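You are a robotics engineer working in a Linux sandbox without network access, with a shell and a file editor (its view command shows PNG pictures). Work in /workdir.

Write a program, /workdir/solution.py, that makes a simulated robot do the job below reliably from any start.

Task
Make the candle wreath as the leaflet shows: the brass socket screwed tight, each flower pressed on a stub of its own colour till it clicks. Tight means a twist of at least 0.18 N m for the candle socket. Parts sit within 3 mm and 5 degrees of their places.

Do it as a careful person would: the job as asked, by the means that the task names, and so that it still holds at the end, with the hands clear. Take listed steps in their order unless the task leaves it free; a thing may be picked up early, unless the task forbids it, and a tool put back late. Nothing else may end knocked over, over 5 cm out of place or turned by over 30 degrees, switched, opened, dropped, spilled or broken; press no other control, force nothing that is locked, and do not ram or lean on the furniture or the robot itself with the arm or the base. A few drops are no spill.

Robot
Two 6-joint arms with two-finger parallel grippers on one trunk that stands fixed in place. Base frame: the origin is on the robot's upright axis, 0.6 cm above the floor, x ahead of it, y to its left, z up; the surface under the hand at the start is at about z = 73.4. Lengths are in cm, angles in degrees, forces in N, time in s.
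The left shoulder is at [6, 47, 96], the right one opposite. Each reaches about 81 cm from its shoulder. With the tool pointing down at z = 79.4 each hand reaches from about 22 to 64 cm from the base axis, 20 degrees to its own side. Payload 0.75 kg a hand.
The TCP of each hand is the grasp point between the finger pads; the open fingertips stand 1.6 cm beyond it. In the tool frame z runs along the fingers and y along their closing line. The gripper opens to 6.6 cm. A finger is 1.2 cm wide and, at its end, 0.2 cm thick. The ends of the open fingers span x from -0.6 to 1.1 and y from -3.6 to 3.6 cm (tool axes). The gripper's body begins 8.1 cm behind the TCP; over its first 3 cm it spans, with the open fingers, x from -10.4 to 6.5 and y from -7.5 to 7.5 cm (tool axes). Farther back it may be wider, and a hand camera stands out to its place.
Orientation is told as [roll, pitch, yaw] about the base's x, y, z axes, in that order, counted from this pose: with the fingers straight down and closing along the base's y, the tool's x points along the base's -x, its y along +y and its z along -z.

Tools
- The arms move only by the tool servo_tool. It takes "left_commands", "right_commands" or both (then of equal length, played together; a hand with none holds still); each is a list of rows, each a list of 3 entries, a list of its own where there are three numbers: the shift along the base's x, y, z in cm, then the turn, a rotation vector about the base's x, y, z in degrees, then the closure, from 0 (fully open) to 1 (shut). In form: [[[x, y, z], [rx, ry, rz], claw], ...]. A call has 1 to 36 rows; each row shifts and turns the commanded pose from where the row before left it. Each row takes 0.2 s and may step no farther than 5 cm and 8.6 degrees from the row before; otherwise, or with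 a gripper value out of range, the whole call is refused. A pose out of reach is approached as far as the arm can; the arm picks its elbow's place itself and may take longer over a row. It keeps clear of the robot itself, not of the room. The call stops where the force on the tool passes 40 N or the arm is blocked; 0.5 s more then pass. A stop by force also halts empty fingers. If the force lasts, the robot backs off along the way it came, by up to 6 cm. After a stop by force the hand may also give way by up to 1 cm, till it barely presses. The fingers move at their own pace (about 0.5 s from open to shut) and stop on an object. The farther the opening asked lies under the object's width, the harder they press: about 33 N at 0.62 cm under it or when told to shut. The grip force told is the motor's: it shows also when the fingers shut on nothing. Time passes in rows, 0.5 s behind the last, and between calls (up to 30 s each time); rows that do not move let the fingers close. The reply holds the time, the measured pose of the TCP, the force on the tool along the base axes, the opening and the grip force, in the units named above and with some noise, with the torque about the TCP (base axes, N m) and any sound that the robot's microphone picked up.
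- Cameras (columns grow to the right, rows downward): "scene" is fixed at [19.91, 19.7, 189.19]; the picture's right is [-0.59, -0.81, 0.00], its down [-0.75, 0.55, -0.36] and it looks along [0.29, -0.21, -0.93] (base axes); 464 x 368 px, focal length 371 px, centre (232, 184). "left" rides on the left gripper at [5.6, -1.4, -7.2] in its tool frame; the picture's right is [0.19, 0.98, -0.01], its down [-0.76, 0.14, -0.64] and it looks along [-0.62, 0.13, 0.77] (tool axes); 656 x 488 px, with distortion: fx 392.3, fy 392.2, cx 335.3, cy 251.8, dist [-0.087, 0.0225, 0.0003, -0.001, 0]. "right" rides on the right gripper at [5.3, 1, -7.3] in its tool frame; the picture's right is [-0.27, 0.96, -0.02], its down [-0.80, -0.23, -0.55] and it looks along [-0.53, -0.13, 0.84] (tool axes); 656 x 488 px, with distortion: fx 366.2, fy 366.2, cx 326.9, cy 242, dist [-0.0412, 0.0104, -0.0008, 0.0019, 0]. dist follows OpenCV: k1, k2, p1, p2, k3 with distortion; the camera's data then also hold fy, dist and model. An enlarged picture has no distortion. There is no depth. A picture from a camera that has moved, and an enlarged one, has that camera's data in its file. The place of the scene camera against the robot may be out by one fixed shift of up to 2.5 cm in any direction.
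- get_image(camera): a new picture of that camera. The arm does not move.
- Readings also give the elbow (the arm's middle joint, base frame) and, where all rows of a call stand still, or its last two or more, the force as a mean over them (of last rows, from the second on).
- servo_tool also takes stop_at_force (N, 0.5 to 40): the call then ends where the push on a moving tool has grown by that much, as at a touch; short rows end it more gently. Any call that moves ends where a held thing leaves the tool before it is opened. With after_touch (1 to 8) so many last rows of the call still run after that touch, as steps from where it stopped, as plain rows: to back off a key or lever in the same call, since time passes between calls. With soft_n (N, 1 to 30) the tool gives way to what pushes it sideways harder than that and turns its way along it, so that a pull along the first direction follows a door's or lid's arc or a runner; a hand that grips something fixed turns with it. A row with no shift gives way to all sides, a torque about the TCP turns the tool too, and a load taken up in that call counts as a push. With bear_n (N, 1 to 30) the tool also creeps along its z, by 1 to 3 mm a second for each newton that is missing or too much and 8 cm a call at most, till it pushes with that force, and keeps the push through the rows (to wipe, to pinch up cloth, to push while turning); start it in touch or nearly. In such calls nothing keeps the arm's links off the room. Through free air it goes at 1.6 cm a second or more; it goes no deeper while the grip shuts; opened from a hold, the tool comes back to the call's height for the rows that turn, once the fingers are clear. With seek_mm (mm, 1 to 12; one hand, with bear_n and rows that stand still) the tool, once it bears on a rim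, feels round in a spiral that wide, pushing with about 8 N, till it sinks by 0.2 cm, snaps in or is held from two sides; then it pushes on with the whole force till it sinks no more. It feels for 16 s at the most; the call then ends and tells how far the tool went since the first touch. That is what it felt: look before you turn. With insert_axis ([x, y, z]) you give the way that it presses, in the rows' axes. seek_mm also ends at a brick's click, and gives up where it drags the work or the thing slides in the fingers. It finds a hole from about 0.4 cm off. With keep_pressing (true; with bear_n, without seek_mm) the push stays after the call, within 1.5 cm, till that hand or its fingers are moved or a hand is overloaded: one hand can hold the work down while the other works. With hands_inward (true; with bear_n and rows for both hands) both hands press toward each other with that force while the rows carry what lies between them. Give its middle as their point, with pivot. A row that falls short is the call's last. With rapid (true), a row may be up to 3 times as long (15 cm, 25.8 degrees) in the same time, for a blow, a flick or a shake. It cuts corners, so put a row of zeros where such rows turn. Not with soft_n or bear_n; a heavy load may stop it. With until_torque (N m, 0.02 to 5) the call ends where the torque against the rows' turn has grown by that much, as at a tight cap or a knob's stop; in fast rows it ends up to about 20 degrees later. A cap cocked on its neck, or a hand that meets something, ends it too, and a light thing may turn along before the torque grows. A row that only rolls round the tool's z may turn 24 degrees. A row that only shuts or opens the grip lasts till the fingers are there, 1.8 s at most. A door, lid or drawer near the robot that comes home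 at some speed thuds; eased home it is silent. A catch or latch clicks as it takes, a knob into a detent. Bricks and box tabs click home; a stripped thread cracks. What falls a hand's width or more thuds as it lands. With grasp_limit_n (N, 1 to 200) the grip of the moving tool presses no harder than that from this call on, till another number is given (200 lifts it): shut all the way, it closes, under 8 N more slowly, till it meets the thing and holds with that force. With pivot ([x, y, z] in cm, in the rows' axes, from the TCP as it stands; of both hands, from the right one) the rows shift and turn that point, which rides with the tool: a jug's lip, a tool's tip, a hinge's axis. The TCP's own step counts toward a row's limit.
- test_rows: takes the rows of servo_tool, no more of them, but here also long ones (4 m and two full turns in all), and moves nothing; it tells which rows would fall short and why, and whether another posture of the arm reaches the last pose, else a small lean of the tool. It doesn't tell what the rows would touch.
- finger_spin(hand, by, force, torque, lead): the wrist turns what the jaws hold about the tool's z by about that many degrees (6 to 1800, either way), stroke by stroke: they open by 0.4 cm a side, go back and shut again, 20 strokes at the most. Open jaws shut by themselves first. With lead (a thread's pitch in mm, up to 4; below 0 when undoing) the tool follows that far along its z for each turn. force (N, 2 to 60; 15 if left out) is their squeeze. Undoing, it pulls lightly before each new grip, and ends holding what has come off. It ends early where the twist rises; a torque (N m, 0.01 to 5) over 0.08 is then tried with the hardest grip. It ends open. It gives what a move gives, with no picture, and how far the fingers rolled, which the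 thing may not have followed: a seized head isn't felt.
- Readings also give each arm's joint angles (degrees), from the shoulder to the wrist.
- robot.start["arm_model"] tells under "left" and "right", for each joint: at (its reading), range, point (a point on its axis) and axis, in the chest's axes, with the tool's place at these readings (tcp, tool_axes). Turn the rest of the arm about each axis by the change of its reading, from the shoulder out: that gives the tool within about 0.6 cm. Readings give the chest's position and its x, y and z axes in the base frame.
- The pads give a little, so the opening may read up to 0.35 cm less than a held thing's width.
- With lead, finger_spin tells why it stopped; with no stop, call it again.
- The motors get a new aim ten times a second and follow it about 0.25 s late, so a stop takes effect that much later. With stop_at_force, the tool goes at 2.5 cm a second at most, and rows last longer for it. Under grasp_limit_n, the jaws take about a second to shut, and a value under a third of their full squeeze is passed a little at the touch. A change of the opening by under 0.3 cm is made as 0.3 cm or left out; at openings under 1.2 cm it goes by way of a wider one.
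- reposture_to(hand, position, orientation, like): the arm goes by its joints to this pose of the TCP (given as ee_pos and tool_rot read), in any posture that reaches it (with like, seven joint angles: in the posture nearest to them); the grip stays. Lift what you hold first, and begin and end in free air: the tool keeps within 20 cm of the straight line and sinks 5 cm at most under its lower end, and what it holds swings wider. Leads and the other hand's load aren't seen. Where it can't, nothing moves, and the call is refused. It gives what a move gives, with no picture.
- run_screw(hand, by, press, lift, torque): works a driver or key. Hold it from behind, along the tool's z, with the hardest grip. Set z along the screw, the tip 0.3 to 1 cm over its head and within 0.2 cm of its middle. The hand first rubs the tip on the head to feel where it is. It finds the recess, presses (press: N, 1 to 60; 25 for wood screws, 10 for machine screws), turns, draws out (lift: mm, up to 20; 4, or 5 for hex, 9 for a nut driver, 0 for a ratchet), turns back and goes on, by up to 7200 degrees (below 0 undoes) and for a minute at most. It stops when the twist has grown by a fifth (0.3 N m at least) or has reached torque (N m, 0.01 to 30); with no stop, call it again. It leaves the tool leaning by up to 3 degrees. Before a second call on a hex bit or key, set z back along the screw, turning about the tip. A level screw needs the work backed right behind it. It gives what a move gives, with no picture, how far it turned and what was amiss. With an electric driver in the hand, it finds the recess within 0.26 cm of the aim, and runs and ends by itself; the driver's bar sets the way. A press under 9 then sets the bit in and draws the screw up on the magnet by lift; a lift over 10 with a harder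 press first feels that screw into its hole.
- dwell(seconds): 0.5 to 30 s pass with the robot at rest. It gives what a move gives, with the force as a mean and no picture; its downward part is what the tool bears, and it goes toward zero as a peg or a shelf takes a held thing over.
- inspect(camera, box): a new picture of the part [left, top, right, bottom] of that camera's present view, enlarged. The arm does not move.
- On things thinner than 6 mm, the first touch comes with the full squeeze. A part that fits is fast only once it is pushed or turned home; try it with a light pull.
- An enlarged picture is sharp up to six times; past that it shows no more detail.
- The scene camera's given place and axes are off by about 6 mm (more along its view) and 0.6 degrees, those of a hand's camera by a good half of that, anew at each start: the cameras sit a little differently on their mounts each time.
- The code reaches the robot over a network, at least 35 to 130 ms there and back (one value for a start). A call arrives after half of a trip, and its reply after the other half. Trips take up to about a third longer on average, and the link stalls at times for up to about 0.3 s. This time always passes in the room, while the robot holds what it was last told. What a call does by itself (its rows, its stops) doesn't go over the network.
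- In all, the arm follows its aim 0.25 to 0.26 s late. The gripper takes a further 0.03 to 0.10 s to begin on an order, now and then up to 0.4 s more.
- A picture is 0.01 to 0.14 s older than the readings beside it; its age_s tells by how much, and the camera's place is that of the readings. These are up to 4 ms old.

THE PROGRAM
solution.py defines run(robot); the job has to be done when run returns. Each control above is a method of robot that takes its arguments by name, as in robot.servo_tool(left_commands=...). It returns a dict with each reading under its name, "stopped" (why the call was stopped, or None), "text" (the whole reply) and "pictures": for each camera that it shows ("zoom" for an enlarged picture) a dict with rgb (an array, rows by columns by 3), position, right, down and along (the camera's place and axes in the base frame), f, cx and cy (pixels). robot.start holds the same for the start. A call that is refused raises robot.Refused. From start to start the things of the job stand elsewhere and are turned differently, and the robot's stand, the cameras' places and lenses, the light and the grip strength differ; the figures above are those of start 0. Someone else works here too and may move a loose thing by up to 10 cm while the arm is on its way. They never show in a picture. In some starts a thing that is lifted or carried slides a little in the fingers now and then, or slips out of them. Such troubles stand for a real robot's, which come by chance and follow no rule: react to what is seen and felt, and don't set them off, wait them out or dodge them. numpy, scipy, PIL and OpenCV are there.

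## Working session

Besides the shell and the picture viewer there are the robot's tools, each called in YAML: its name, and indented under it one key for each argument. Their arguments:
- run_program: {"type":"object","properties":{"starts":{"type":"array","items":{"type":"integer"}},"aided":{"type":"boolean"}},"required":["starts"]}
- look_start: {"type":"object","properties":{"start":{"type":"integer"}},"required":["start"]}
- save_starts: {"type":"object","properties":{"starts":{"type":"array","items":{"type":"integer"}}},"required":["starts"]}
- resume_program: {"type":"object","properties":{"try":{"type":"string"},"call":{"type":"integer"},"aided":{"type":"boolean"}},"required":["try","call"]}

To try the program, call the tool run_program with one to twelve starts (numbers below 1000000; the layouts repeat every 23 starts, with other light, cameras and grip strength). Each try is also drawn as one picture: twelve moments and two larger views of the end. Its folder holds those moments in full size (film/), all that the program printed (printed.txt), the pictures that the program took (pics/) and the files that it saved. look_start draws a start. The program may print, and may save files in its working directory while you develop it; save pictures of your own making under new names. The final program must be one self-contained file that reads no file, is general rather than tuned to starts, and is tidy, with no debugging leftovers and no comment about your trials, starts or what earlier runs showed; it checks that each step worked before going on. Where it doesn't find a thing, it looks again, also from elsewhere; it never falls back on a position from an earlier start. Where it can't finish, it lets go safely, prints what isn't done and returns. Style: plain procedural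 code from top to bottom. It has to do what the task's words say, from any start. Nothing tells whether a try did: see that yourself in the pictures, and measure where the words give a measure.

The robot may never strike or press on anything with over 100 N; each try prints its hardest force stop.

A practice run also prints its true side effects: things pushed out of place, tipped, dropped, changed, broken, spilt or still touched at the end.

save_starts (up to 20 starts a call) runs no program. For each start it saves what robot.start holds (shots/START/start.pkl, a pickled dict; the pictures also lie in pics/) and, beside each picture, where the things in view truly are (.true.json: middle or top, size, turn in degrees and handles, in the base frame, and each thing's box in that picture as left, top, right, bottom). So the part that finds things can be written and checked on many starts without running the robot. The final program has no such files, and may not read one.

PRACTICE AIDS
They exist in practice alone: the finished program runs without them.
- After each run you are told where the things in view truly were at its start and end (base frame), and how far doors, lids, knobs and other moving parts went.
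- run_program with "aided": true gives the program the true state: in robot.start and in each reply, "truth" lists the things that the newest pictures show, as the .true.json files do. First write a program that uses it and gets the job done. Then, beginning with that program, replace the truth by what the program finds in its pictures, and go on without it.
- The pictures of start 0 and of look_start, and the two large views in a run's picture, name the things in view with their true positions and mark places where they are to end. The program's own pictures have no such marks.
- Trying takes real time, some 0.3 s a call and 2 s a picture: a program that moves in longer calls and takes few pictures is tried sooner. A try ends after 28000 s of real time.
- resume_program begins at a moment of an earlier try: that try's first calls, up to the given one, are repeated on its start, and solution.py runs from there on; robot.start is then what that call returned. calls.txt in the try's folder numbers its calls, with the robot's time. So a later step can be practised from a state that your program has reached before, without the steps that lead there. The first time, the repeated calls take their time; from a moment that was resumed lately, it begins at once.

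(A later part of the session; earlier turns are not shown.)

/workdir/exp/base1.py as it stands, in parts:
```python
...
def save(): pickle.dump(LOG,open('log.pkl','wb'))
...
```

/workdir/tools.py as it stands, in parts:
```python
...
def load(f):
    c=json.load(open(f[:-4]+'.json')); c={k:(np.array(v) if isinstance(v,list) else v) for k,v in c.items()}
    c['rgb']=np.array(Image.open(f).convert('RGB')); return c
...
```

View /workdir/tmp/a.png

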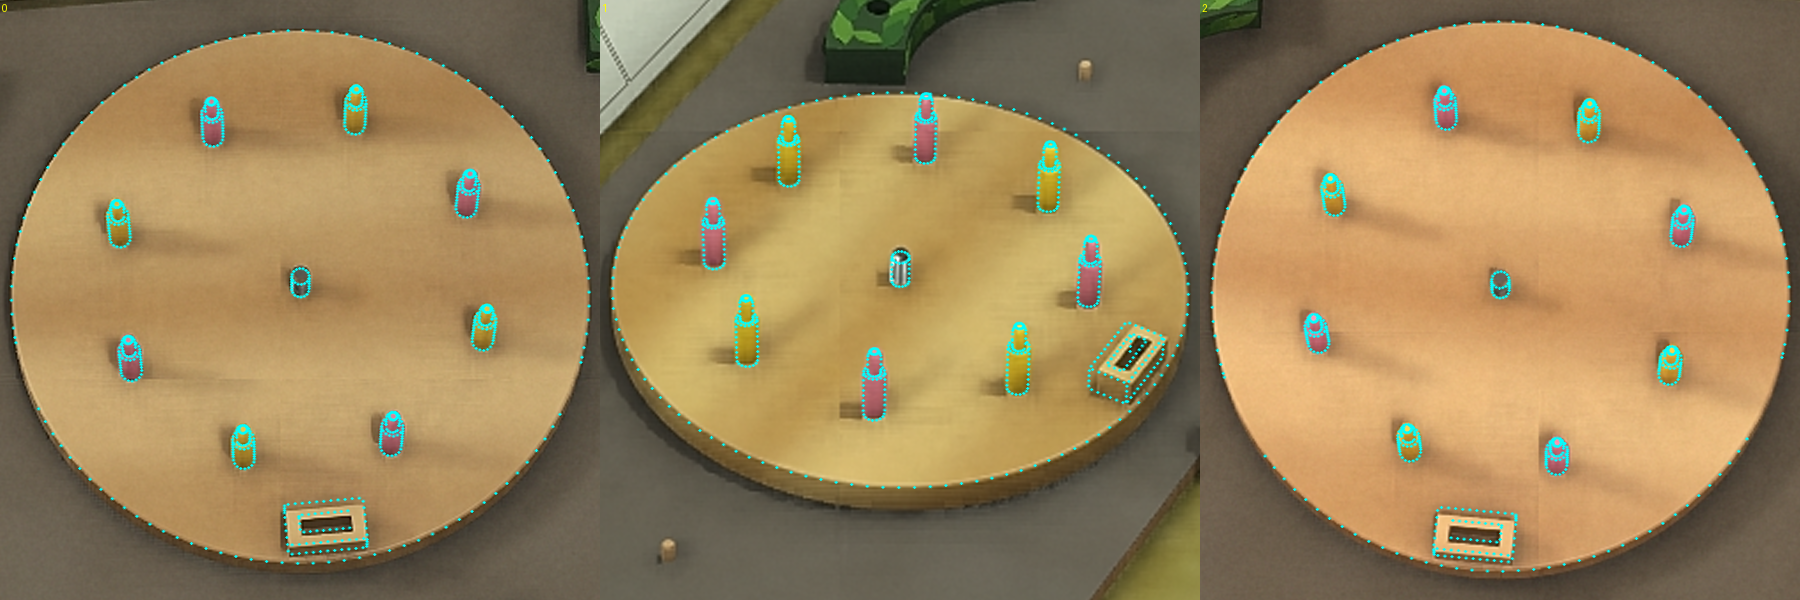

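```bash
cd /workdir && ls -la . src exp tmp runs | head -150
```

```text
.:
total 72
drwxr-xr-x  9 agent agent  4096 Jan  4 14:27 .
drwxr-xr-x 22 root  root   4096 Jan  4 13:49 ..
-rw-r--r--  1 agent agent   284 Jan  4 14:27 build.py
drwxr-xr-x  2 agent agent  4096 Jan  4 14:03 exp
-rw-r--r--  1 agent agent 14774 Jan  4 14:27 lib.py
drwxr-xr-x  2 agent agent  4096 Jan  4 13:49 pics
drwxr-xr-x 23 agent agent  4096 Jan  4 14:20 runs
drwxr-xr-x 30 agent agent  4096 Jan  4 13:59 shots
-rw-r--r--  1 agent agent  6923 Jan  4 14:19 solution.py
drwxr-xr-x  2 agent agent  4096 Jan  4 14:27 src
drwxr-xr-x  3 agent agent  4096 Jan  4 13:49 start0
drwxr-xr-x  2 agent agent  4096 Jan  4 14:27 tmp
-rw-r--r--  1 agent agent  2888 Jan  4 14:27 tools.py

exp:
total 20
drwxr-xr-x 2 agent agent 4096 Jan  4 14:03 .
drwxr-xr-x 9 agent agent 4096 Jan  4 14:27 ..
-rw-r--r-- 1 agent agent 1014 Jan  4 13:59 base0.py
-rw-r--r-- 1 agent agent 4824 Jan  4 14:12 base1.py

runs:
total 92
drwxr-xr-x 23 agent agent 4096 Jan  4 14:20 .
drwxr-xr-x  9 agent agent 4096 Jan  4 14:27 ..
drwxr-xr-x  4 agent agent 4096 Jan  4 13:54 002_start1
drwxr-xr-x  4 agent agent 4096 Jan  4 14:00 004_start1
drwxr-xr-x  4 agent agent 4096 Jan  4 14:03 005_start1
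drwxr-xr-x  4 agent agent 4096 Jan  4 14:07 006_start1
drwxr-xr-x  4 agent agent 4096 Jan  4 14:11 007_start1
drwxr-xr-x  4 agent agent 4096 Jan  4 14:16 008_start1
drwxr-xr-x  4 agent agent 4096 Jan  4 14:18 009_start0
drwxr-xr-x  4 agent agent 4096 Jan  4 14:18 009_start1
drwxr-xr-x  4 agent agent 4096 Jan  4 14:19 009_start10
drwxr-xr-x  4 agent agent 4096 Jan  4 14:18 009_start11
drwxr-xr-x  4 agent agent 4096 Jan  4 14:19 009_start2
drwxr-xr-x  4 agent agent 4096 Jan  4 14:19 009_start3
drwxr-xr-x  4 agent agent 4096 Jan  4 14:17 009_start4
drwxr-xr-x  4 agent agent 4096 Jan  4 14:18 009_start5
drwxr-xr-x  4 agent agent 4096 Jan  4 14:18 009_start6
drwxr-xr-x  4 agent agent 4096 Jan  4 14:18 009_start7
drwxr-xr-x  4 agent agent 4096 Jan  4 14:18 009_start8
drwxr-xr-x  4 agent agent 4096 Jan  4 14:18 009_start9
drwxr-xr-x  4 agent agent 4096 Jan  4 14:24 010_start1
drwxr-xr-x  4 agent agent 4096 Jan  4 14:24 010_start4
drwxr-xr-x  4 agent agent 4096 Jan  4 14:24 010_start8

src:
total 28
drwxr-xr-x 2 agent agent 4096 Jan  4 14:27 .
drwxr-xr-x 9 agent agent 4096 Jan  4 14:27 ..
-rw-r--r-- 1 agent agent 1974 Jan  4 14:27 10_geometry.py
-rw-r--r-- 1 agent agent 3340 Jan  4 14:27 20_solids.py
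-rw-r--r-- 1 agent agent 9460 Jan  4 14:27 30_vision.py

tmp:
total 4276
drwxr-xr-x 2 agent agent    4096 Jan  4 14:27 .
drwxr-xr-x 9 agent agent    4096 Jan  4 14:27 ..
-rw-r--r-- 1 agent agent 1097200 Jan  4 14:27 a.png
-rw-r--r-- 1 agent agent 3258325 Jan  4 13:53 scenes.png
-rw-r--r-- 1 agent agent     597 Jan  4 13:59 t1.py
-rw-r--r-- 1 agent agent    1010 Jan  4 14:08 t2.py
-rw-r--r-- 1 agent agent    1234 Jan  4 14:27 t3.py
```

```bash
cd /workdir && cat src/10_geometry.py src/20_solids.py src/30_vision.py
```

```text
"""Assemble the candle wreath with two arms.

Lengths are in cm and angles in degrees; poses are 4x4 matrices in the base frame.
"""
import cv2
import numpy as np
from scipy import ndimage
from scipy.optimize import least_squares
from scipy.spatial import cKDTree
from scipy.spatial.transform import Rotation

# ---------------------------------------------------------------- geometry

X, Y, Z = np.eye(3)


def unit(v):
    v = np.asarray(v, float)
    return v / np.maximum(np.linalg.norm(v, axis=-1, keepdims=True), 1e-12)


def length(v):
    return np.linalg.norm(v, axis=-1)


def heading(v):
    return np.degrees(np.arctan2(v[1], v[0]))


def toward(angle):
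    return np.array([np.cos(np.radians(angle)), np.sin(np.radians(angle)), 0.0])


def wrapped(angle):
    return (angle + 180.0) % 360.0 - 180.0


def angle_between(a, b):
    return np.degrees(np.arccos(np.clip(unit(a) @ unit(b), -1, 1)))


def shift(v):
    pose = np.eye(4)
    pose[:3, 3] = v
    return pose


def turn(vector, about=None):
    """The turn by a rotation vector, about the origin or a given point."""
    pose = np.eye(4)
    pose[:3, :3] = cv2.Rodrigues(np.radians(np.asarray(vector, float)))[0]
    if about is not None:
        pose[:3, 3] = about - pose[:3, :3] @ about
    return pose


def turn_vector(pose):
    return Rotation.from_matrix(pose[:3, :3]).as_rotvec(degrees=True)


def turn_onto(a, b, about=None):
    """The shortest turn that takes direction a to direction b."""
    return turn(unit(np.cross(a, b)) * angle_between(a, b), about)


def twist(six):
    pose = turn(six[3:6])
    pose[:3, 3] = six[:3]
    return pose


def untwist(pose):
    return np.r_[pose[:3, 3], turn_vector(pose)]


def inverse(pose):
    return np.linalg.inv(pose)


def moved(pose, points):
    return np.asarray(points, float) @ pose[:3, :3].T + pose[:3, 3]


def place(pose):
    return pose[:3, 3].copy()


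def standing(position, yaw=0.0):
    return shift(position) @ turn(Z * yaw)


# ---------------------------------------------------------------- solids
# A solid holds triangles (for hiding), points on its edges with the normals of the two faces
# that meet there (for outlines), and painted points on its skin (for colour and clearance).

PAINTS = ["wood", "brass", "green", "pink", "yellow", "purple", "cream", "glass", "other"]


def loft(rings, paints, step=0.3):
    """The solid spanned by polygons of equal corner count; one paint, or one for each band."""
    a = np.asarray(rings, float)
    b = np.roll(a, -1, axis=1)
    names = [paints] * (len(a) - 1) if isinstance(paints, str) else paints
    paint = np.repeat([PAINTS.index(name) for name in names], a.shape[1]).reshape(len(a) - 1, -1)
    cross = np.cross(b[1:] - a[:-1], a[1:] - b[:-1])
    normal = unit(cross)
    start = np.r_[a[1:-1], a[:-1]].reshape(-1, 3)
    span = np.r_[b[1:-1], a[1:]].reshape(-1, 3) - start
    one = np.r_[normal[:-1], normal].reshape(-1, 3)
    two = np.r_[normal[1:], np.roll(normal, 1, axis=1)].reshape(-1, 3)
    bend = (one * two).sum(1)
    sharp = (bend < 0.6) | np.r_[paint[:-1] != paint[1:], paint < 0].ravel()
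    count = np.where(sharp | (bend < 0.9999), np.ceil(length(span) / step - 1e-6), 0).astype(int)
    i = np.repeat(np.arange(len(count)), count)
    along = (np.arange(len(i)) - (np.cumsum(count) - count)[i] + 0.5) / count[i]
    quads = np.stack([a[:-1], b[:-1], b[1:], a[1:]], axis=2).reshape(-1, 4, 3)
    faces = np.r_[quads[:, :3], quads[:, [0, 2, 3]]]
    faces = faces[length(np.cross(faces[:, 1] - faces[:, 0], faces[:, 2] - faces[:, 0])) > 1e-6]
    area = np.cumsum(length(cross).ravel() / 2)
    k = np.arange(int(area[-1] / step ** 2) + 1)
    j = np.searchsorted(area, (k + 0.5) * area[-1] / len(k))
    u, v = (k * 0.7549 % 1)[:, None], (k * 0.5698 % 1)[:, None]
    q = quads[j]
    skin = (q[:, 0] * (1 - u) + q[:, 1] * u) * (1 - v) + (q[:, 3] * (1 - u) + q[:, 2] * u) * v
    return {"faces": faces, "edge": start[i] + span[i] * along[:, None], "span": span[i] / count[i, None],
            "one": one[i], "two": two[i], "sharp": sharp[i],
            "skin": skin, "normal": normal.reshape(-1, 3)[j], "paint": paint.ravel()[j]}


def lathe(profile, paints, sides=32, step=0.3):
    """A solid of revolution about z from (radius, height) pairs."""
    circle = np.array([toward(360.0 * (k + 0.5) / sides) for k in range(sides)])
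    return loft([circle * radius + Z * height for radius, height in profile], paints, step)


def prism(corners, low, high, paint, step=0.3):
    """An upright prism over a convex, counter-clockwise polygon."""
    ring = np.c_[corners, np.zeros(len(corners))]
    middle = np.tile(ring.mean(0), (len(ring), 1))
    return loft([middle + Z * low, ring + Z * low, ring + Z * high, middle + Z * high], paint, step)


def rectangle(x0, x1, y0, y1):
    return np.array([[x0, y0], [x1, y0], [x1, y1], [x0, y1]], float)


def posed(solid, pose):
    out = dict(solid)
    for key in ("faces", "edge", "skin"):
        out[key] = moved(pose, solid[key])
    for key in ("span", "one", "two", "normal"):
        out[key] = solid[key] @ pose[:3, :3].T
    return out


def scaled(solid, size):
    return posed(solid, np.diag([size, size, size, 1.0]))


def joined(solids):
    return {key: np.concatenate([solid[key] for solid in solids]) for key in solids[0]}


# ---------------------------------------------------------------- fitting solids to pictures
# A view holds a picture ("rgb"), its camera's pose and pinhole ("f", "c") and the triangles of
# whatever is known to stand in the way ("screens").


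def as_view(picture):
    pose = shift(picture["position"])
    axes = np.array([picture["right"], picture["down"], picture["along"]], float).T
    pose[:3, :3] = Rotation.from_matrix(axes).as_matrix()
    return {"rgb": np.asarray(picture["rgb"], np.uint8), "pose": pose, "f": float(picture["f"]),
            "c": np.array([picture["cx"], picture["cy"]], float) - 0.5, "screens": np.zeros((0, 3, 3))}


def project(view, points):
    local = (np.asarray(points, float) - view["pose"][:3, 3]) @ view["pose"][:3, :3]
    return view["f"] * local[..., :2] / np.maximum(local[..., 2:], 1e-3) + view["c"]


def on_level(view, pixels, height):
    """Where the rays through these pixels meet a level plane."""
    flat = (np.asarray(pixels, float) - view["c"]) / view["f"]
    rays = np.concatenate([flat, np.ones_like(flat[..., :1])], axis=-1) @ view["pose"][:3, :3].T
    eye = place(view["pose"])
    return eye + rays * (height - eye[2]) / np.minimum(rays[..., 2:], -1e-3)


def in_picture(view, pixels, border=2):
    rows, columns = view["rgb"].shape[:2]
    return np.all((pixels >= border) & (pixels <= [columns - 1 - border, rows - 1 - border]), axis=-1)


def sample(image, pixels):
    pixels = np.asarray(pixels, np.float32)
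    grid = pixels.reshape(len(pixels), -1, 2)
    return cv2.remap(image, grid, None, cv2.INTER_LINEAR).reshape(pixels.shape[:-1] + image.shape[2:])


def hidden(eye, points, faces, slack=0.12):
    """Which points lie behind any of the triangles."""
    if not len(faces) or not len(points):
        return np.zeros(len(points), bool)
    rays = points - eye
    rays = rays * (1 - slack / length(rays))[:, None]
    corners = faces - eye
    middle = corners.mean(1)
    radius = length(corners - middle[:, None]).max(1)
    axis = unit(unit(rays).mean(0))
    cone = np.arccos(np.clip((unit(rays) @ axis).min(), -1, 1))
    spread = np.where(radius < length(middle), np.arcsin(np.minimum(radius / length(middle), 1)), np.pi)
    a, b, c = corners[np.arccos(np.clip(unit(middle) @ axis, -1, 1)) < cone + spread].transpose(1, 0, 2)
    volume = (np.cross(a, b) * c).sum(1)
    volume = np.where(np.abs(volume) < 1e-9, 1e-9, volume)[:, None]
    rays = rays.astype(np.float32)
    u, v, w = (rays @ (np.cross(p, q) / volume).T.astype(np.float32) for p, q in ((b, c), (c, a), (a, b)))
    return ((u > 0) & (v > 0) & (w > 0) & (u + v + w > 1)).any(1)


def outline(solid, pose, view):
    """The visible edge points of a solid, with their normals in the picture and their lengths."""
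    eye = moved(inverse(pose), place(view["pose"]))
    look = unit(eye - solid["edge"])
    one, two = (look * solid["one"]).sum(1), (look * solid["two"]).sum(1)
    i = np.flatnonzero((one * two < 0) | (solid["sharp"] & (one > 0.08) & (two > 0.08)))
    i = i[in_picture(view, project(view, moved(pose, solid["edge"][i])))]
    i = i[~hidden(eye, solid["edge"][i] + 0.02 * unit(solid["one"][i] + solid["two"][i]), solid["faces"])]
    i = i[~hidden(place(view["pose"]), moved(pose, solid["edge"][i]), view["screens"])]
    points = moved(pose, solid["edge"][i])
    run = project(view, points + 0.01 * solid["span"][i] @ pose[:3, :3].T) - project(view, points)
    weight = length(np.cross(solid["span"][i], look[i])) * np.where(one[i] * two[i] < 0, 1.0, 0.6)
    return points, unit(run[:, ::-1] * [1, -1]), np.minimum(weight, 0.3)


def close_up(view, points, margin, detail):
    """The part of a view around these points, at no more than detail pixels a cm, with its edge maps."""
    per_cm = view["f"] / length(points.mean(0) - place(view["pose"]))
    pixels = project(view, points)
    size = np.array(view["rgb"].shape[1::-1])
    low = np.clip(pixels.min(0) - margin * per_cm - 6, 0, size - 16).astype(int)
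    high = np.clip(pixels.max(0) + margin * per_cm + 6, low + 16, size).astype(int)
    rgb = view["rgb"][low[1]:high[1], low[0]:high[0]]
    factor = min(1.0, max(detail / per_cm, 8 / (high - low).min()))
    if factor < 1:
        rgb = cv2.resize(rgb, None, fx=factor, fy=factor, interpolation=cv2.INTER_AREA)
    lab = cv2.cvtColor(rgb.astype(np.float32) / 255, cv2.COLOR_RGB2Lab) * np.float32([0.7, 1, 1])
    lab = cv2.GaussianBlur(lab, (0, 0), 0.7)
    gx, gy = cv2.Scharr(lab, cv2.CV_32F, 1, 0) / 32, cv2.Scharr(lab, cv2.CV_32F, 0, 1) / 32
    xx, yy, xy = (gx * gx).sum(2), (gy * gy).sum(2), (gx * gy).sum(2)
    edges = np.dstack([xx - yy, 2 * xy])
    faint = np.float32(np.clip(8 * np.percentile(xx + yy, 30), 0.3, 1.5))
    return dict(view, rgb=rgb, f=view["f"] * factor, c=(view["c"] - low + 0.5) * factor - 0.5,
                per_cm=per_cm * factor, edges=edges, ways=edges / (xx + yy + faint)[..., None])


def edge_response(field, pixels, normals):
    """How much of an edge with these normals the field has at these pixels (points by trials)."""
    value = sample(field, pixels)
    nx, ny = normals[:, :1], normals[:, 1:]
    return value[..., 0] * (nx * nx - ny * ny) + value[..., 1] * 2 * nx * ny


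def slide(view, points, normals, weight, reach):
    """The shift across the view that lays an outline best on the picture's edges, and its score."""
    if len(points) < 5:
        return np.zeros(3), 0.0
    steps = np.arange(-np.ceil(reach * view["per_cm"]), np.ceil(reach * view["per_cm"]) + 1)
    trials = np.stack(np.meshgrid(steps, steps), axis=-1).reshape(-1, 2)
    trials = trials[length(trials) <= steps[-1]]
    scores = weight @ edge_response(view["ways"], project(view, points)[:, None] + trials, normals) / weight.sum()
    best = np.argmax(scores)
    depth = (points.mean(0) - place(view["pose"])) @ view["pose"][:3, 2]
    return view["pose"][:3, :2] @ trials[best] * depth / view["f"], scores[best]


def edges_near(view, pixels, normals, reach):
    """The offsets along the normals at which the picture has edges, and how clear these are."""
    steps = np.arange(-np.ceil(reach) - 1, np.ceil(reach) + 1.1, 0.5)
    across = pixels[:, None] + steps[None, :, None] * normals[:, None]
    height = ndimage.gaussian_filter1d(np.sqrt(np.maximum(edge_response(view["edges"], across, normals), 0)), 1.0)
    left, mid, right = height[:, :-2], height[:, 1:-1], height[:, 2:]
    clear = np.maximum(edge_response(view["ways"], across[:, 1:-1], normals), 0) ** 2 * ((mid > left) & (mid >= right))
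    clear *= np.minimum(1, 2.5 * mid / (ndimage.maximum_filter1d(mid, 15) + 1e-6)) ** 2
    offsets = steps[1:-1] + np.clip(0.25 * (right - left) / np.maximum(2 * mid - left - right, 1e-6), -0.25, 0.25)
    top = np.argsort(-clear, axis=1)[:, :5]
    return np.take_along_axis(offsets, top, 1), np.take_along_axis(clear, top, 1)


def fit(solid, pose, views, spread, frame=None, reach=0.4, detail=45, expected=None):
    """Refine a solid's pose on the edges of the views.

    spread tells how far it may lie from the expected pose: three shifts and three turns in the axes of
    frame and, if given, a change of size. reach is how far the outline may be off at first.
    Returns the pose, the share of the outline found in each view and the covariance in frame's axes.
    """
    spread = np.maximum(np.r_[spread, 0.0][:7], 1e-6)
    frame = shift(place(pose)) if frame is None else frame
    back = inverse(frame)
    state = np.zeros(7) if expected is None else np.r_[untwist(back @ pose @ inverse(expected) @ frame), 0]
    corners = solid["skin"][::max(1, len(solid["skin"]) // 200)]
    shares, stiffness = np.zeros(len(views)), np.diag(spread ** -2.0)
    while True:
        last = reach * detail <= 3.01
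        terms = []
        for k, whole in enumerate(views):
            view = close_up(whole, moved(pose, corners), 2 * reach + 0.4, min(detail, max(14, 7 / reach)))
            points, normals, weight = outline(solid, pose, view)
            if len(points) < 5:
                continue
            pixels = project(view, points)
            width = max(reach * view["per_cm"], 2.5)
            local = moved(back, points)
            nudged = [moved(twist(step), local) for step in np.eye(6) * 1e-3] + [local * 1.001]
            slope = np.array([((project(view, moved(frame, p)) - pixels) * normals).sum(1) * 1e3 for p in nudged]).T
            terms.append((k, slope, *edges_near(view, pixels, normals, 1.5 * width), weight, width))
        change = np.zeros(7)
        for blur in np.geomspace(0.7, 0.3, 8):
            stiffness, pull = np.diag(spread ** -2.0), -state / spread ** 2
            for k, slope, offsets, clear, weight, width in terms:
                miss = (offsets - (slope @ change)[:, None]) / width
                match = clear * np.exp(-0.5 * (miss / blur) ** 2)
                match *= (weight / (match.sum(1) + 0.15) / (blur * width) ** 2 * 3)[:, None]
                stiffness = stiffness + slope.T @ (slope * match.sum(1)[:, None])
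                pull = pull + slope.T @ (match * offsets).sum(1)
                shares[k] = weight @ (np.sqrt(clear) * np.exp(-2 * miss ** 2)).max(1) / weight.sum()
            change = np.linalg.solve(stiffness, pull)
        state += change
        pose = frame @ twist(change) @ np.diag([1 + change[6]] * 3 + [1]) @ back @ pose
        if last:
            return pose, shares, np.linalg.inv(stiffness)[:6, :6]
        reach = max(reach / 2, 3 / detail)
```

```bash
cd /workdir && cat tools.py build.py exp/base1.py tmp/t3.py tmp/t1.py
```

```text
import glob,sys,numpy as np
from PIL import Image,ImageDraw
def sheet(fs,out='tmp/a.png',cols=3,w=None,label=True):
    ims=[Image.open(f).convert('RGB') if isinstance(f,str) else Image.fromarray(f) for f in fs]
    w=w or max(i.width for i in ims)
    ims=[i.resize((w,int(i.height*w/i.width)),Image.LANCZOS) if i.width!=w else i for i in ims]
    h=max(i.height for i in ims); cols=min(cols,len(ims))
    W=Image.new('RGB',(w*cols,h*((len(ims)+cols-1)//cols)))
    for k,i in enumerate(ims):
        if label: ImageDraw.Draw(i).text((2,2),fs[k].split('/')[-1] if isinstance(fs[k],str) else str(k),fill=(255,255,0))
        W.paste(i,(w*(k%cols),h*(k//cols)))
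    W.save(out)
if __name__=='__main__':
    sheet(sys.argv[3:],cols=int(sys.argv[1]),w=int(sys.argv[2]))
import json,cv2
def load(f):
    c=json.load(open(f[:-4]+'.json')); c={k:(np.array(v) if isinstance(v,list) else v) for k,v in c.items()}
    c['rgb']=np.array(Image.open(f).convert('RGB')); return c
def proj0(c,P):
    P=np.asarray(P,float); d=P-c['position']; z=d@c['along']; x=d@c['right']/z; y=d@c['down']/z
    if 'dist' in c:
        k1,k2,p1,p2,k3=c['dist']; r=x*x+y*y; g=1+k1*r+k2*r*r+k3*r**3
        x,y=x*g+2*p1*x*y+p2*(r+2*x*x),y*g+p1*(r+2*y*y)+2*p2*x*y
    return np.stack([c['f']*x+c['cx'],c.get('fy',c['f'])*y+c['cy']],-1)
def ortho(c,o,u,v,ur,vr,s=30,grid=1,gamma=1):
    a=np.arange(ur[0],ur[1],1/s); b=np.arange(vr[0],vr[1],1/s)
    P=np.array(o)+a[None,:,None]*np.array(u)+b[:,None,None]*np.array(v)
    m=(proj0(c,P)-.5).astype(np.float32); im=cv2.remap(c['rgb'],m[...,0],m[...,1],cv2.INTER_CUBIC)
    im=((im/255.)**gamma*255).astype(np.uint8)
    if grid:
        for i in np.arange(np.ceil(ur[0]),ur[1],grid):
            cv2.putText(im,'%g'%i,(int((i-ur[0])*s)-4,10),0,.35,(255,0,0))
            for j in np.arange(np.ceil(vr[0]),vr[1],grid): cv2.circle(im,(int(round((i-ur[0])*s)),int(round((j-vr[0])*s))),1,(255,0,0),-1)
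        for j in np.arange(np.ceil(vr[0]),vr[1],grid): cv2.putText(im,'%g'%j,(0,int((j-vr[0])*s)+4),0,.35,(255,0,0))
    return im
def draw(L,view,items,margin=None,size=None,flip=False):
    """items: (solid,pose[,colour]); crop round them if margin"""
    v=view; im=v['rgb']; lo=np.zeros(2); k=1
    if margin is not None:
        P=np.concatenate([L.moved(i[1],i[0]['skin']) for i in items]); px=L.project(v,P); m=margin*v['f']/L.length(P.mean(0)-L.place(v['pose']))
        c=(px.min(0)+px.max(0))/2; r=(px.max(0)-px.min(0)).max()/2+m; r=min(r,600); lo=c-r; k=(size or 400)/(2*r)
        im=cv2.warpAffine(im,np.array([[k,0,-lo[0]*k],[0,k,-lo[1]*k]]),(size or 400,)*2,flags=cv2.INTER_CUBIC)
    im=im.copy()
    for it in items:
        p,n,w=L.outline(it[0],it[1],v)
        for u in (L.project(v,p)-lo)*k: cv2.circle(im,(int(u[0]*16),int(u[1]*16)),14,it[2] if len(it)>2 else (0,255,255),-1,cv2.LINE_AA,4)
    return np.ascontiguousarray(im[::-1,::-1]) if flip else im
import glob,sys
txt=''.join(open(f).read() for f in sorted(glob.glob('/workdir/src/*.py')))
open('/workdir/lib.py','w').write(txt)
if len(sys.argv)>1:
    open('/workdir/solution.py','w').write(txt.rstrip('\n')+'\n'+''.join('\n\n'+open(f).read() for f in sys.argv[1:] if f!='final'))
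import numpy as np, time, pickle
from scipy.spatial.transform import Rotation as Rot
DOWN=np.diag([-1.,1,-1])
SH={'left':np.array([6,47,96.]),'right':np.array([6,-47,96.])}
SG={'left':-1,'right':1}
def Rz(a): a=np.radians(a); c,s=np.cos(a),np.sin(a); return np.array([[c,-s,0],[s,c,0],[0,0,1]])
def Ry(a): a=np.radians(a); c,s=np.cos(a),np.sin(a); return np.array([[c,0,s],[0,1,0],[-s,0,c]])
def Rx(a): a=np.radians(a); c,s=np.cos(a),np.sin(a); return np.array([[1,0,0],[0,c,-s],[0,s,c]])
def fk(h,q):
    A=Rz(q[0]); e=SH[h]+A@Ry(q[1])@[6,0,30]; B=A@Ry(q[1]+q[2]); w=e+B@[0,0,30]
    R=B@Rz(q[3])@Ry(q[4])@Rz(q[5]); return w+R[:,2]*19.98,R
def ik(h,p,R):
    w=p-R[:,2]*19.98-SH[h]; q0=np.degrees(np.arctan2(w[1],w[0])); r=np.hypot(w[0],w[1]); d=np.linalg.norm(w); L=np.hypot(6,30)
    bend=np.degrees(np.arccos(np.clip((d*d-L*L-900)/(60*L),-1,1))); off=np.degrees(np.arctan2(6,30))
    q1=np.degrees(np.arctan2(r,w[2])-np.arccos(np.clip((d*d+L*L-900)/(2*d*L),-1,1)))-off; q2=bend+off
    M=(Rz(q0)@Ry(q1+q2)).T@R
    return np.array([q0,q1,q2,np.degrees(np.arctan2(M[1,2],M[0,2])),np.degrees(np.arccos(np.clip(M[2,2],-1,1))),np.degrees(np.arctan2(M[2,1],-M[2,0]))])
def rotm(rpy): return Rot.from_euler('xyz',rpy,degrees=True).as_matrix()@DOWN
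def tool(az,tilt,roll=0): return Rz(az)@Ry(-tilt)@DOWN@Rz(roll)
S={}; CMD={}; CLAW={'left':0,'right':0}; LOG=[]
def upd(r):
    S.update({k:v for k,v in r.items() if k!='pictures'}); return r
def pose(h): return np.array(S[h+'_ee_pos']),rotm(S[h+'_tool_rot'])
def init(robot):
    upd(robot.start)
    for h in SH: CMD[h]=pose(h)
def goto(robot,h,p,R=None,claw=None,v=4.,rest=1,n=None,quiet=False,**kw):
    p0,R0=CMD[h]; p=np.array(p,float); R=R0 if R is None else R
    if claw is not None: CLAW[h]=claw
    dp=p-p0; rv=Rot.from_matrix(R@R0.T).as_rotvec(degrees=True)
    n=int(max(n or 1,np.ceil(np.linalg.norm(dp)/v),np.ceil(np.linalg.norm(rv)/8)))
    r=upd(robot.servo_tool(**{h+'_commands':[[list(dp/n),list(rv/n),CLAW[h]]]*n+[[[0,0,0],[0,0,0],CLAW[h]]]*rest},**kw))
    CMD[h]=(p,R)
    LOG.append(dict(h=h,cmd=(p,R),r={k:v for k,v in r.items() if k!='pictures'}))
    if not quiet or r['stopped']: print(h,'cmd',p.round(2),'->',r[h+'_ee_pos'],r[h+'_tool_rot'],'F',r[h+'_contact_force'],r[h+'_moment'],'w',r[h+'_gripper_width'],r['stopped'])
    return r
def save(): pickle.dump(LOG,open('log.pkl','wb'))
CAM={}
def init(robot):
    upd(robot.start)
    for h in SH:
        p,R=pose(h); CMD[h]=(p,DOWN.copy())
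        c=robot.start['pictures'][h]; R=np.array(robot.start['arm_model'][h]['tool_axes']).T
        CAM[h]=(R.T@(c['position']-p),R.T@np.array([c['right'],c['down'],c['along']]).T,c)
def viewpose(h,target,az,tilt,dist,roll=0,up=15):
    R=tool(az,tilt,roll); t,C,c=CAM[h]
    a=np.radians(38-up); d=R@np.array([-np.sin(a),0,np.cos(a)])
    return np.array(target)-d*dist-R@t,R
def zoom(robot,h,P,rad):
    p,R=pose(h); t,C,c=CAM[h]; v=(R@C).T@(np.array(P)-p-R@t)
    u=c['f']*v[0]/v[2]+c['cx']; w=c['f']*v[1]/v[2]+c['cy']; s=min(c['f']*rad/v[2],243)
    u=np.clip(u,s*1.34,656-s*1.34); w=np.clip(w,s,488-s)
    return robot.inspect(camera=h,box=[int(u-s*1.34),int(w-s),int(u+s*1.34),int(w+s)])
def joints(h): return np.array(S[h+'_joint angles'])[[0,1,3,4,5,6]]*[SG[h],1,1,SG[h],1,SG[h]]
QC={}
def extra(r): return [x for x in r['text'].split('\n') if not x.startswith(('right_','left_','chest','t:','left joints','right joints','stops so'))]
def note(h,r,q,tag='',quiet=False):
    LOG.append(dict(h=h,q=q.copy(),tag=tag,r={k:v for k,v in r.items() if k!='pictures'}))
    if not quiet or extra(r): print(tag,h[0],r['t'],r[h+'_ee_pos'],r[h+'_tool_rot'],'e',(joints(h)-q).round(1),'F',r[h+'_contact_force'],r[h+'_moment'],'w',r[h+'_gripper_width'],extra(r))
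def repos(robot,h,q,quiet=False):
    q=np.array(q,float); p,R=fk(h,q); like=q*[SG[h],1,1,SG[h],1,SG[h]]
    r=upd(robot.reposture_to(hand=h,position=list(p),orientation=list(Rot.from_matrix(R@DOWN).as_euler('xyz',degrees=True)),like=list(np.insert(like,2,0))))
    CMD[h]=(p,R); QC[h]=q; note(h,r,q,'repos',quiet); return r
def jmove(robot,h,*qs,claw=None,v=4.,rest=1,quiet=False,tag='',**kw):
    rows=[]
    if claw is not None: CLAW[h]=claw
    for q in qs:
        q=np.array(q,float); q0=QC[h]; p,R=fk(h,q); p0,R0=CMD[h]
        n=int(max(1,np.ceil(np.linalg.norm(p-p0)/v),np.ceil(np.abs(q-q0).max()/(v*1.2)),np.ceil(np.degrees(Rot.from_matrix(R@R0.T).magnitude())/7)))
        for i in range(1,n+1):
            p,R=fk(h,q0+(q-q0)*i/n); p0,R0=CMD[h]
            rows.append([list(p-p0),list(Rot.from_matrix(R@R0.T).as_rotvec(degrees=True)),CLAW[h]]); CMD[h]=(p,R)
        QC[h]=q
    r=upd(robot.servo_tool(**{h+'_commands':rows+[[[0,0,0],[0,0,0],CLAW[h]]]*rest},**kw))
    note(h,r,q,tag,quiet)
    if r['stopped'] or 'out of reach' in r['text']: CMD[h]=pose(h); QC[h]=joints(h)
    return r
import sys; sys.path[:0]=['.']
from tools import *; import lib as L; from lib import *
import pickle,time
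np.set_printoptions(precision=3,suppress=True,linewidth=200)
G=dict(R=12.5,th=1.2,rs=8.2,r1=.45,h1=2.4,r2=.28,h2=3.3,h3=3.6,r3=.18,sr=.38,sh=1.4,sx=11.1,a=1.65,b=.9,c=1.1,d=.38,bh=1.2)
def base(G):
    g=type('g',(),G)
    stub=lathe([(0,0),(g.r1,0),(g.r1,g.h1),(g.r2,g.h1),(g.r2,g.h2),(g.r3,g.h3),(0,g.h3)],'other',16)
    def rr(a,b,z): return np.c_[rectangle(-b,b,-a,a),[z]*4]
    blk=loft([rr(0,0,0),rr(g.a,g.b,0),rr(g.a,g.b,g.bh),rr(g.c,g.d,g.bh),rr(g.c,g.d,0.01)],'wood')
    return joined([lathe([(g.R,-g.th),(g.R,0),(0,0)],'wood',120,.7),lathe([(0,0),(g.sr,0),(g.sr,g.sh),(0,g.sh)],'other',16),posed(blk,shift([-g.sx,0,0]))]+[posed(stub,shift(toward(22.5+45*k)*g.rs)) for k in range(8)])
if __name__=='__main__':
  ims=[]
  for s,p,yaw in ((8,[56,5,75.9],0),(5,[56,5,77],0),(1,[62,8,77],-4)):
    v=as_view(pickle.load(open(f'runs/009_start{s}/mosaic.pkl','rb')))
    b=base(G); T=standing(p,yaw); t=time.time()
    T,sh,cov=fit(b,T,[v],[3,3,0,0,0,10,.05],reach=1.6); T,sh,cov=fit(b,T,[v],[3,3,0,0,0,10,.05],reach=.8);print(T[:3,3],length(T[:3,0]),sh,time.time()-t)
    ims.append(draw(L,v,[(b,T)],.5,600))
  sheet(ims)
import json,sys,pickle
for s in map(int,sys.argv[1:]):
    d=json.load(open(f'shots/{s}/pics/000_scene.true.json'))
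    st=pickle.load(open(f'shots/{s}/start.pkl','rb'))
    print('start',s,len(d['things']),st['left_ee_pos'],st['right_ee_pos'],st['pictures']['scene']['position'],st['pictures']['scene']['f'])
    print('  '+'; '.join(f"{t['name'].split()[0][:4]}{t['name'].split()[-1][:3]} {t['centre'][0]},{t['centre'][1]},{t['centre'][2]} y{t['yaw']:.0f}"+(f" TILT{t['tilt']}" if t['tilt'] else '') for t in d['things']))
    print('   ',{t['name'].split()[-1]:t['size'] for t in d['things']})
```

View /workdir/start0/pics/000_scene.png

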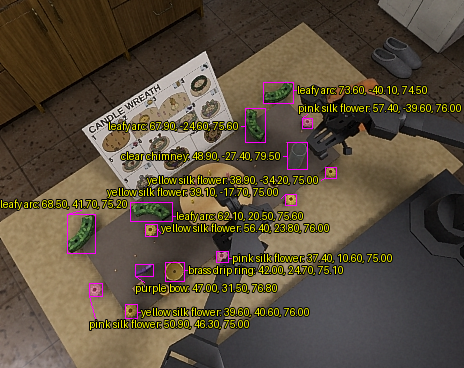

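```bash
cd /workdir && ls runs/007_start1/pics | grep png | tr '\n' ' ' && python3 -c "
import pickle
from tools import *
m=pickle.load(open('runs/009_start1/mosaic.pkl','rb')); print({k:(v.shape if k=='rgb' else v) for k,v in m.items()})
Image.fromarray(m['rgb']).save('tmp/b.png')
"
```

```text
000_left.png 000_right.png 000_scene.png 002_left.png 003_zoom.png 004_zoom.png 006_left.png 007_zoom.png 008_zoom.png 009_zoom.png 013_left.png 014_zoom.png 016_left.png 017_zoom.png 018_zoom.png 022_zoom.png 026_zoom.png 027_zoom.png 060_zoom.png 067_zoom.png 070_zoom.png {'position': array([ 16.19,   6.45, 217.71]), 'right': array([-0.0023, -1.    ,  0.    ]), 'down': array([-0.9555,  0.0022, -0.2949]), 'along': array([ 2.949e-01, -7.000e-04, -9.555e-01]), 'f': 2022.0, 'cx': 928.0, 'cy': 736.0, 'age_s': 0.087, 'rgb': (1472, 1856, 3)}
```

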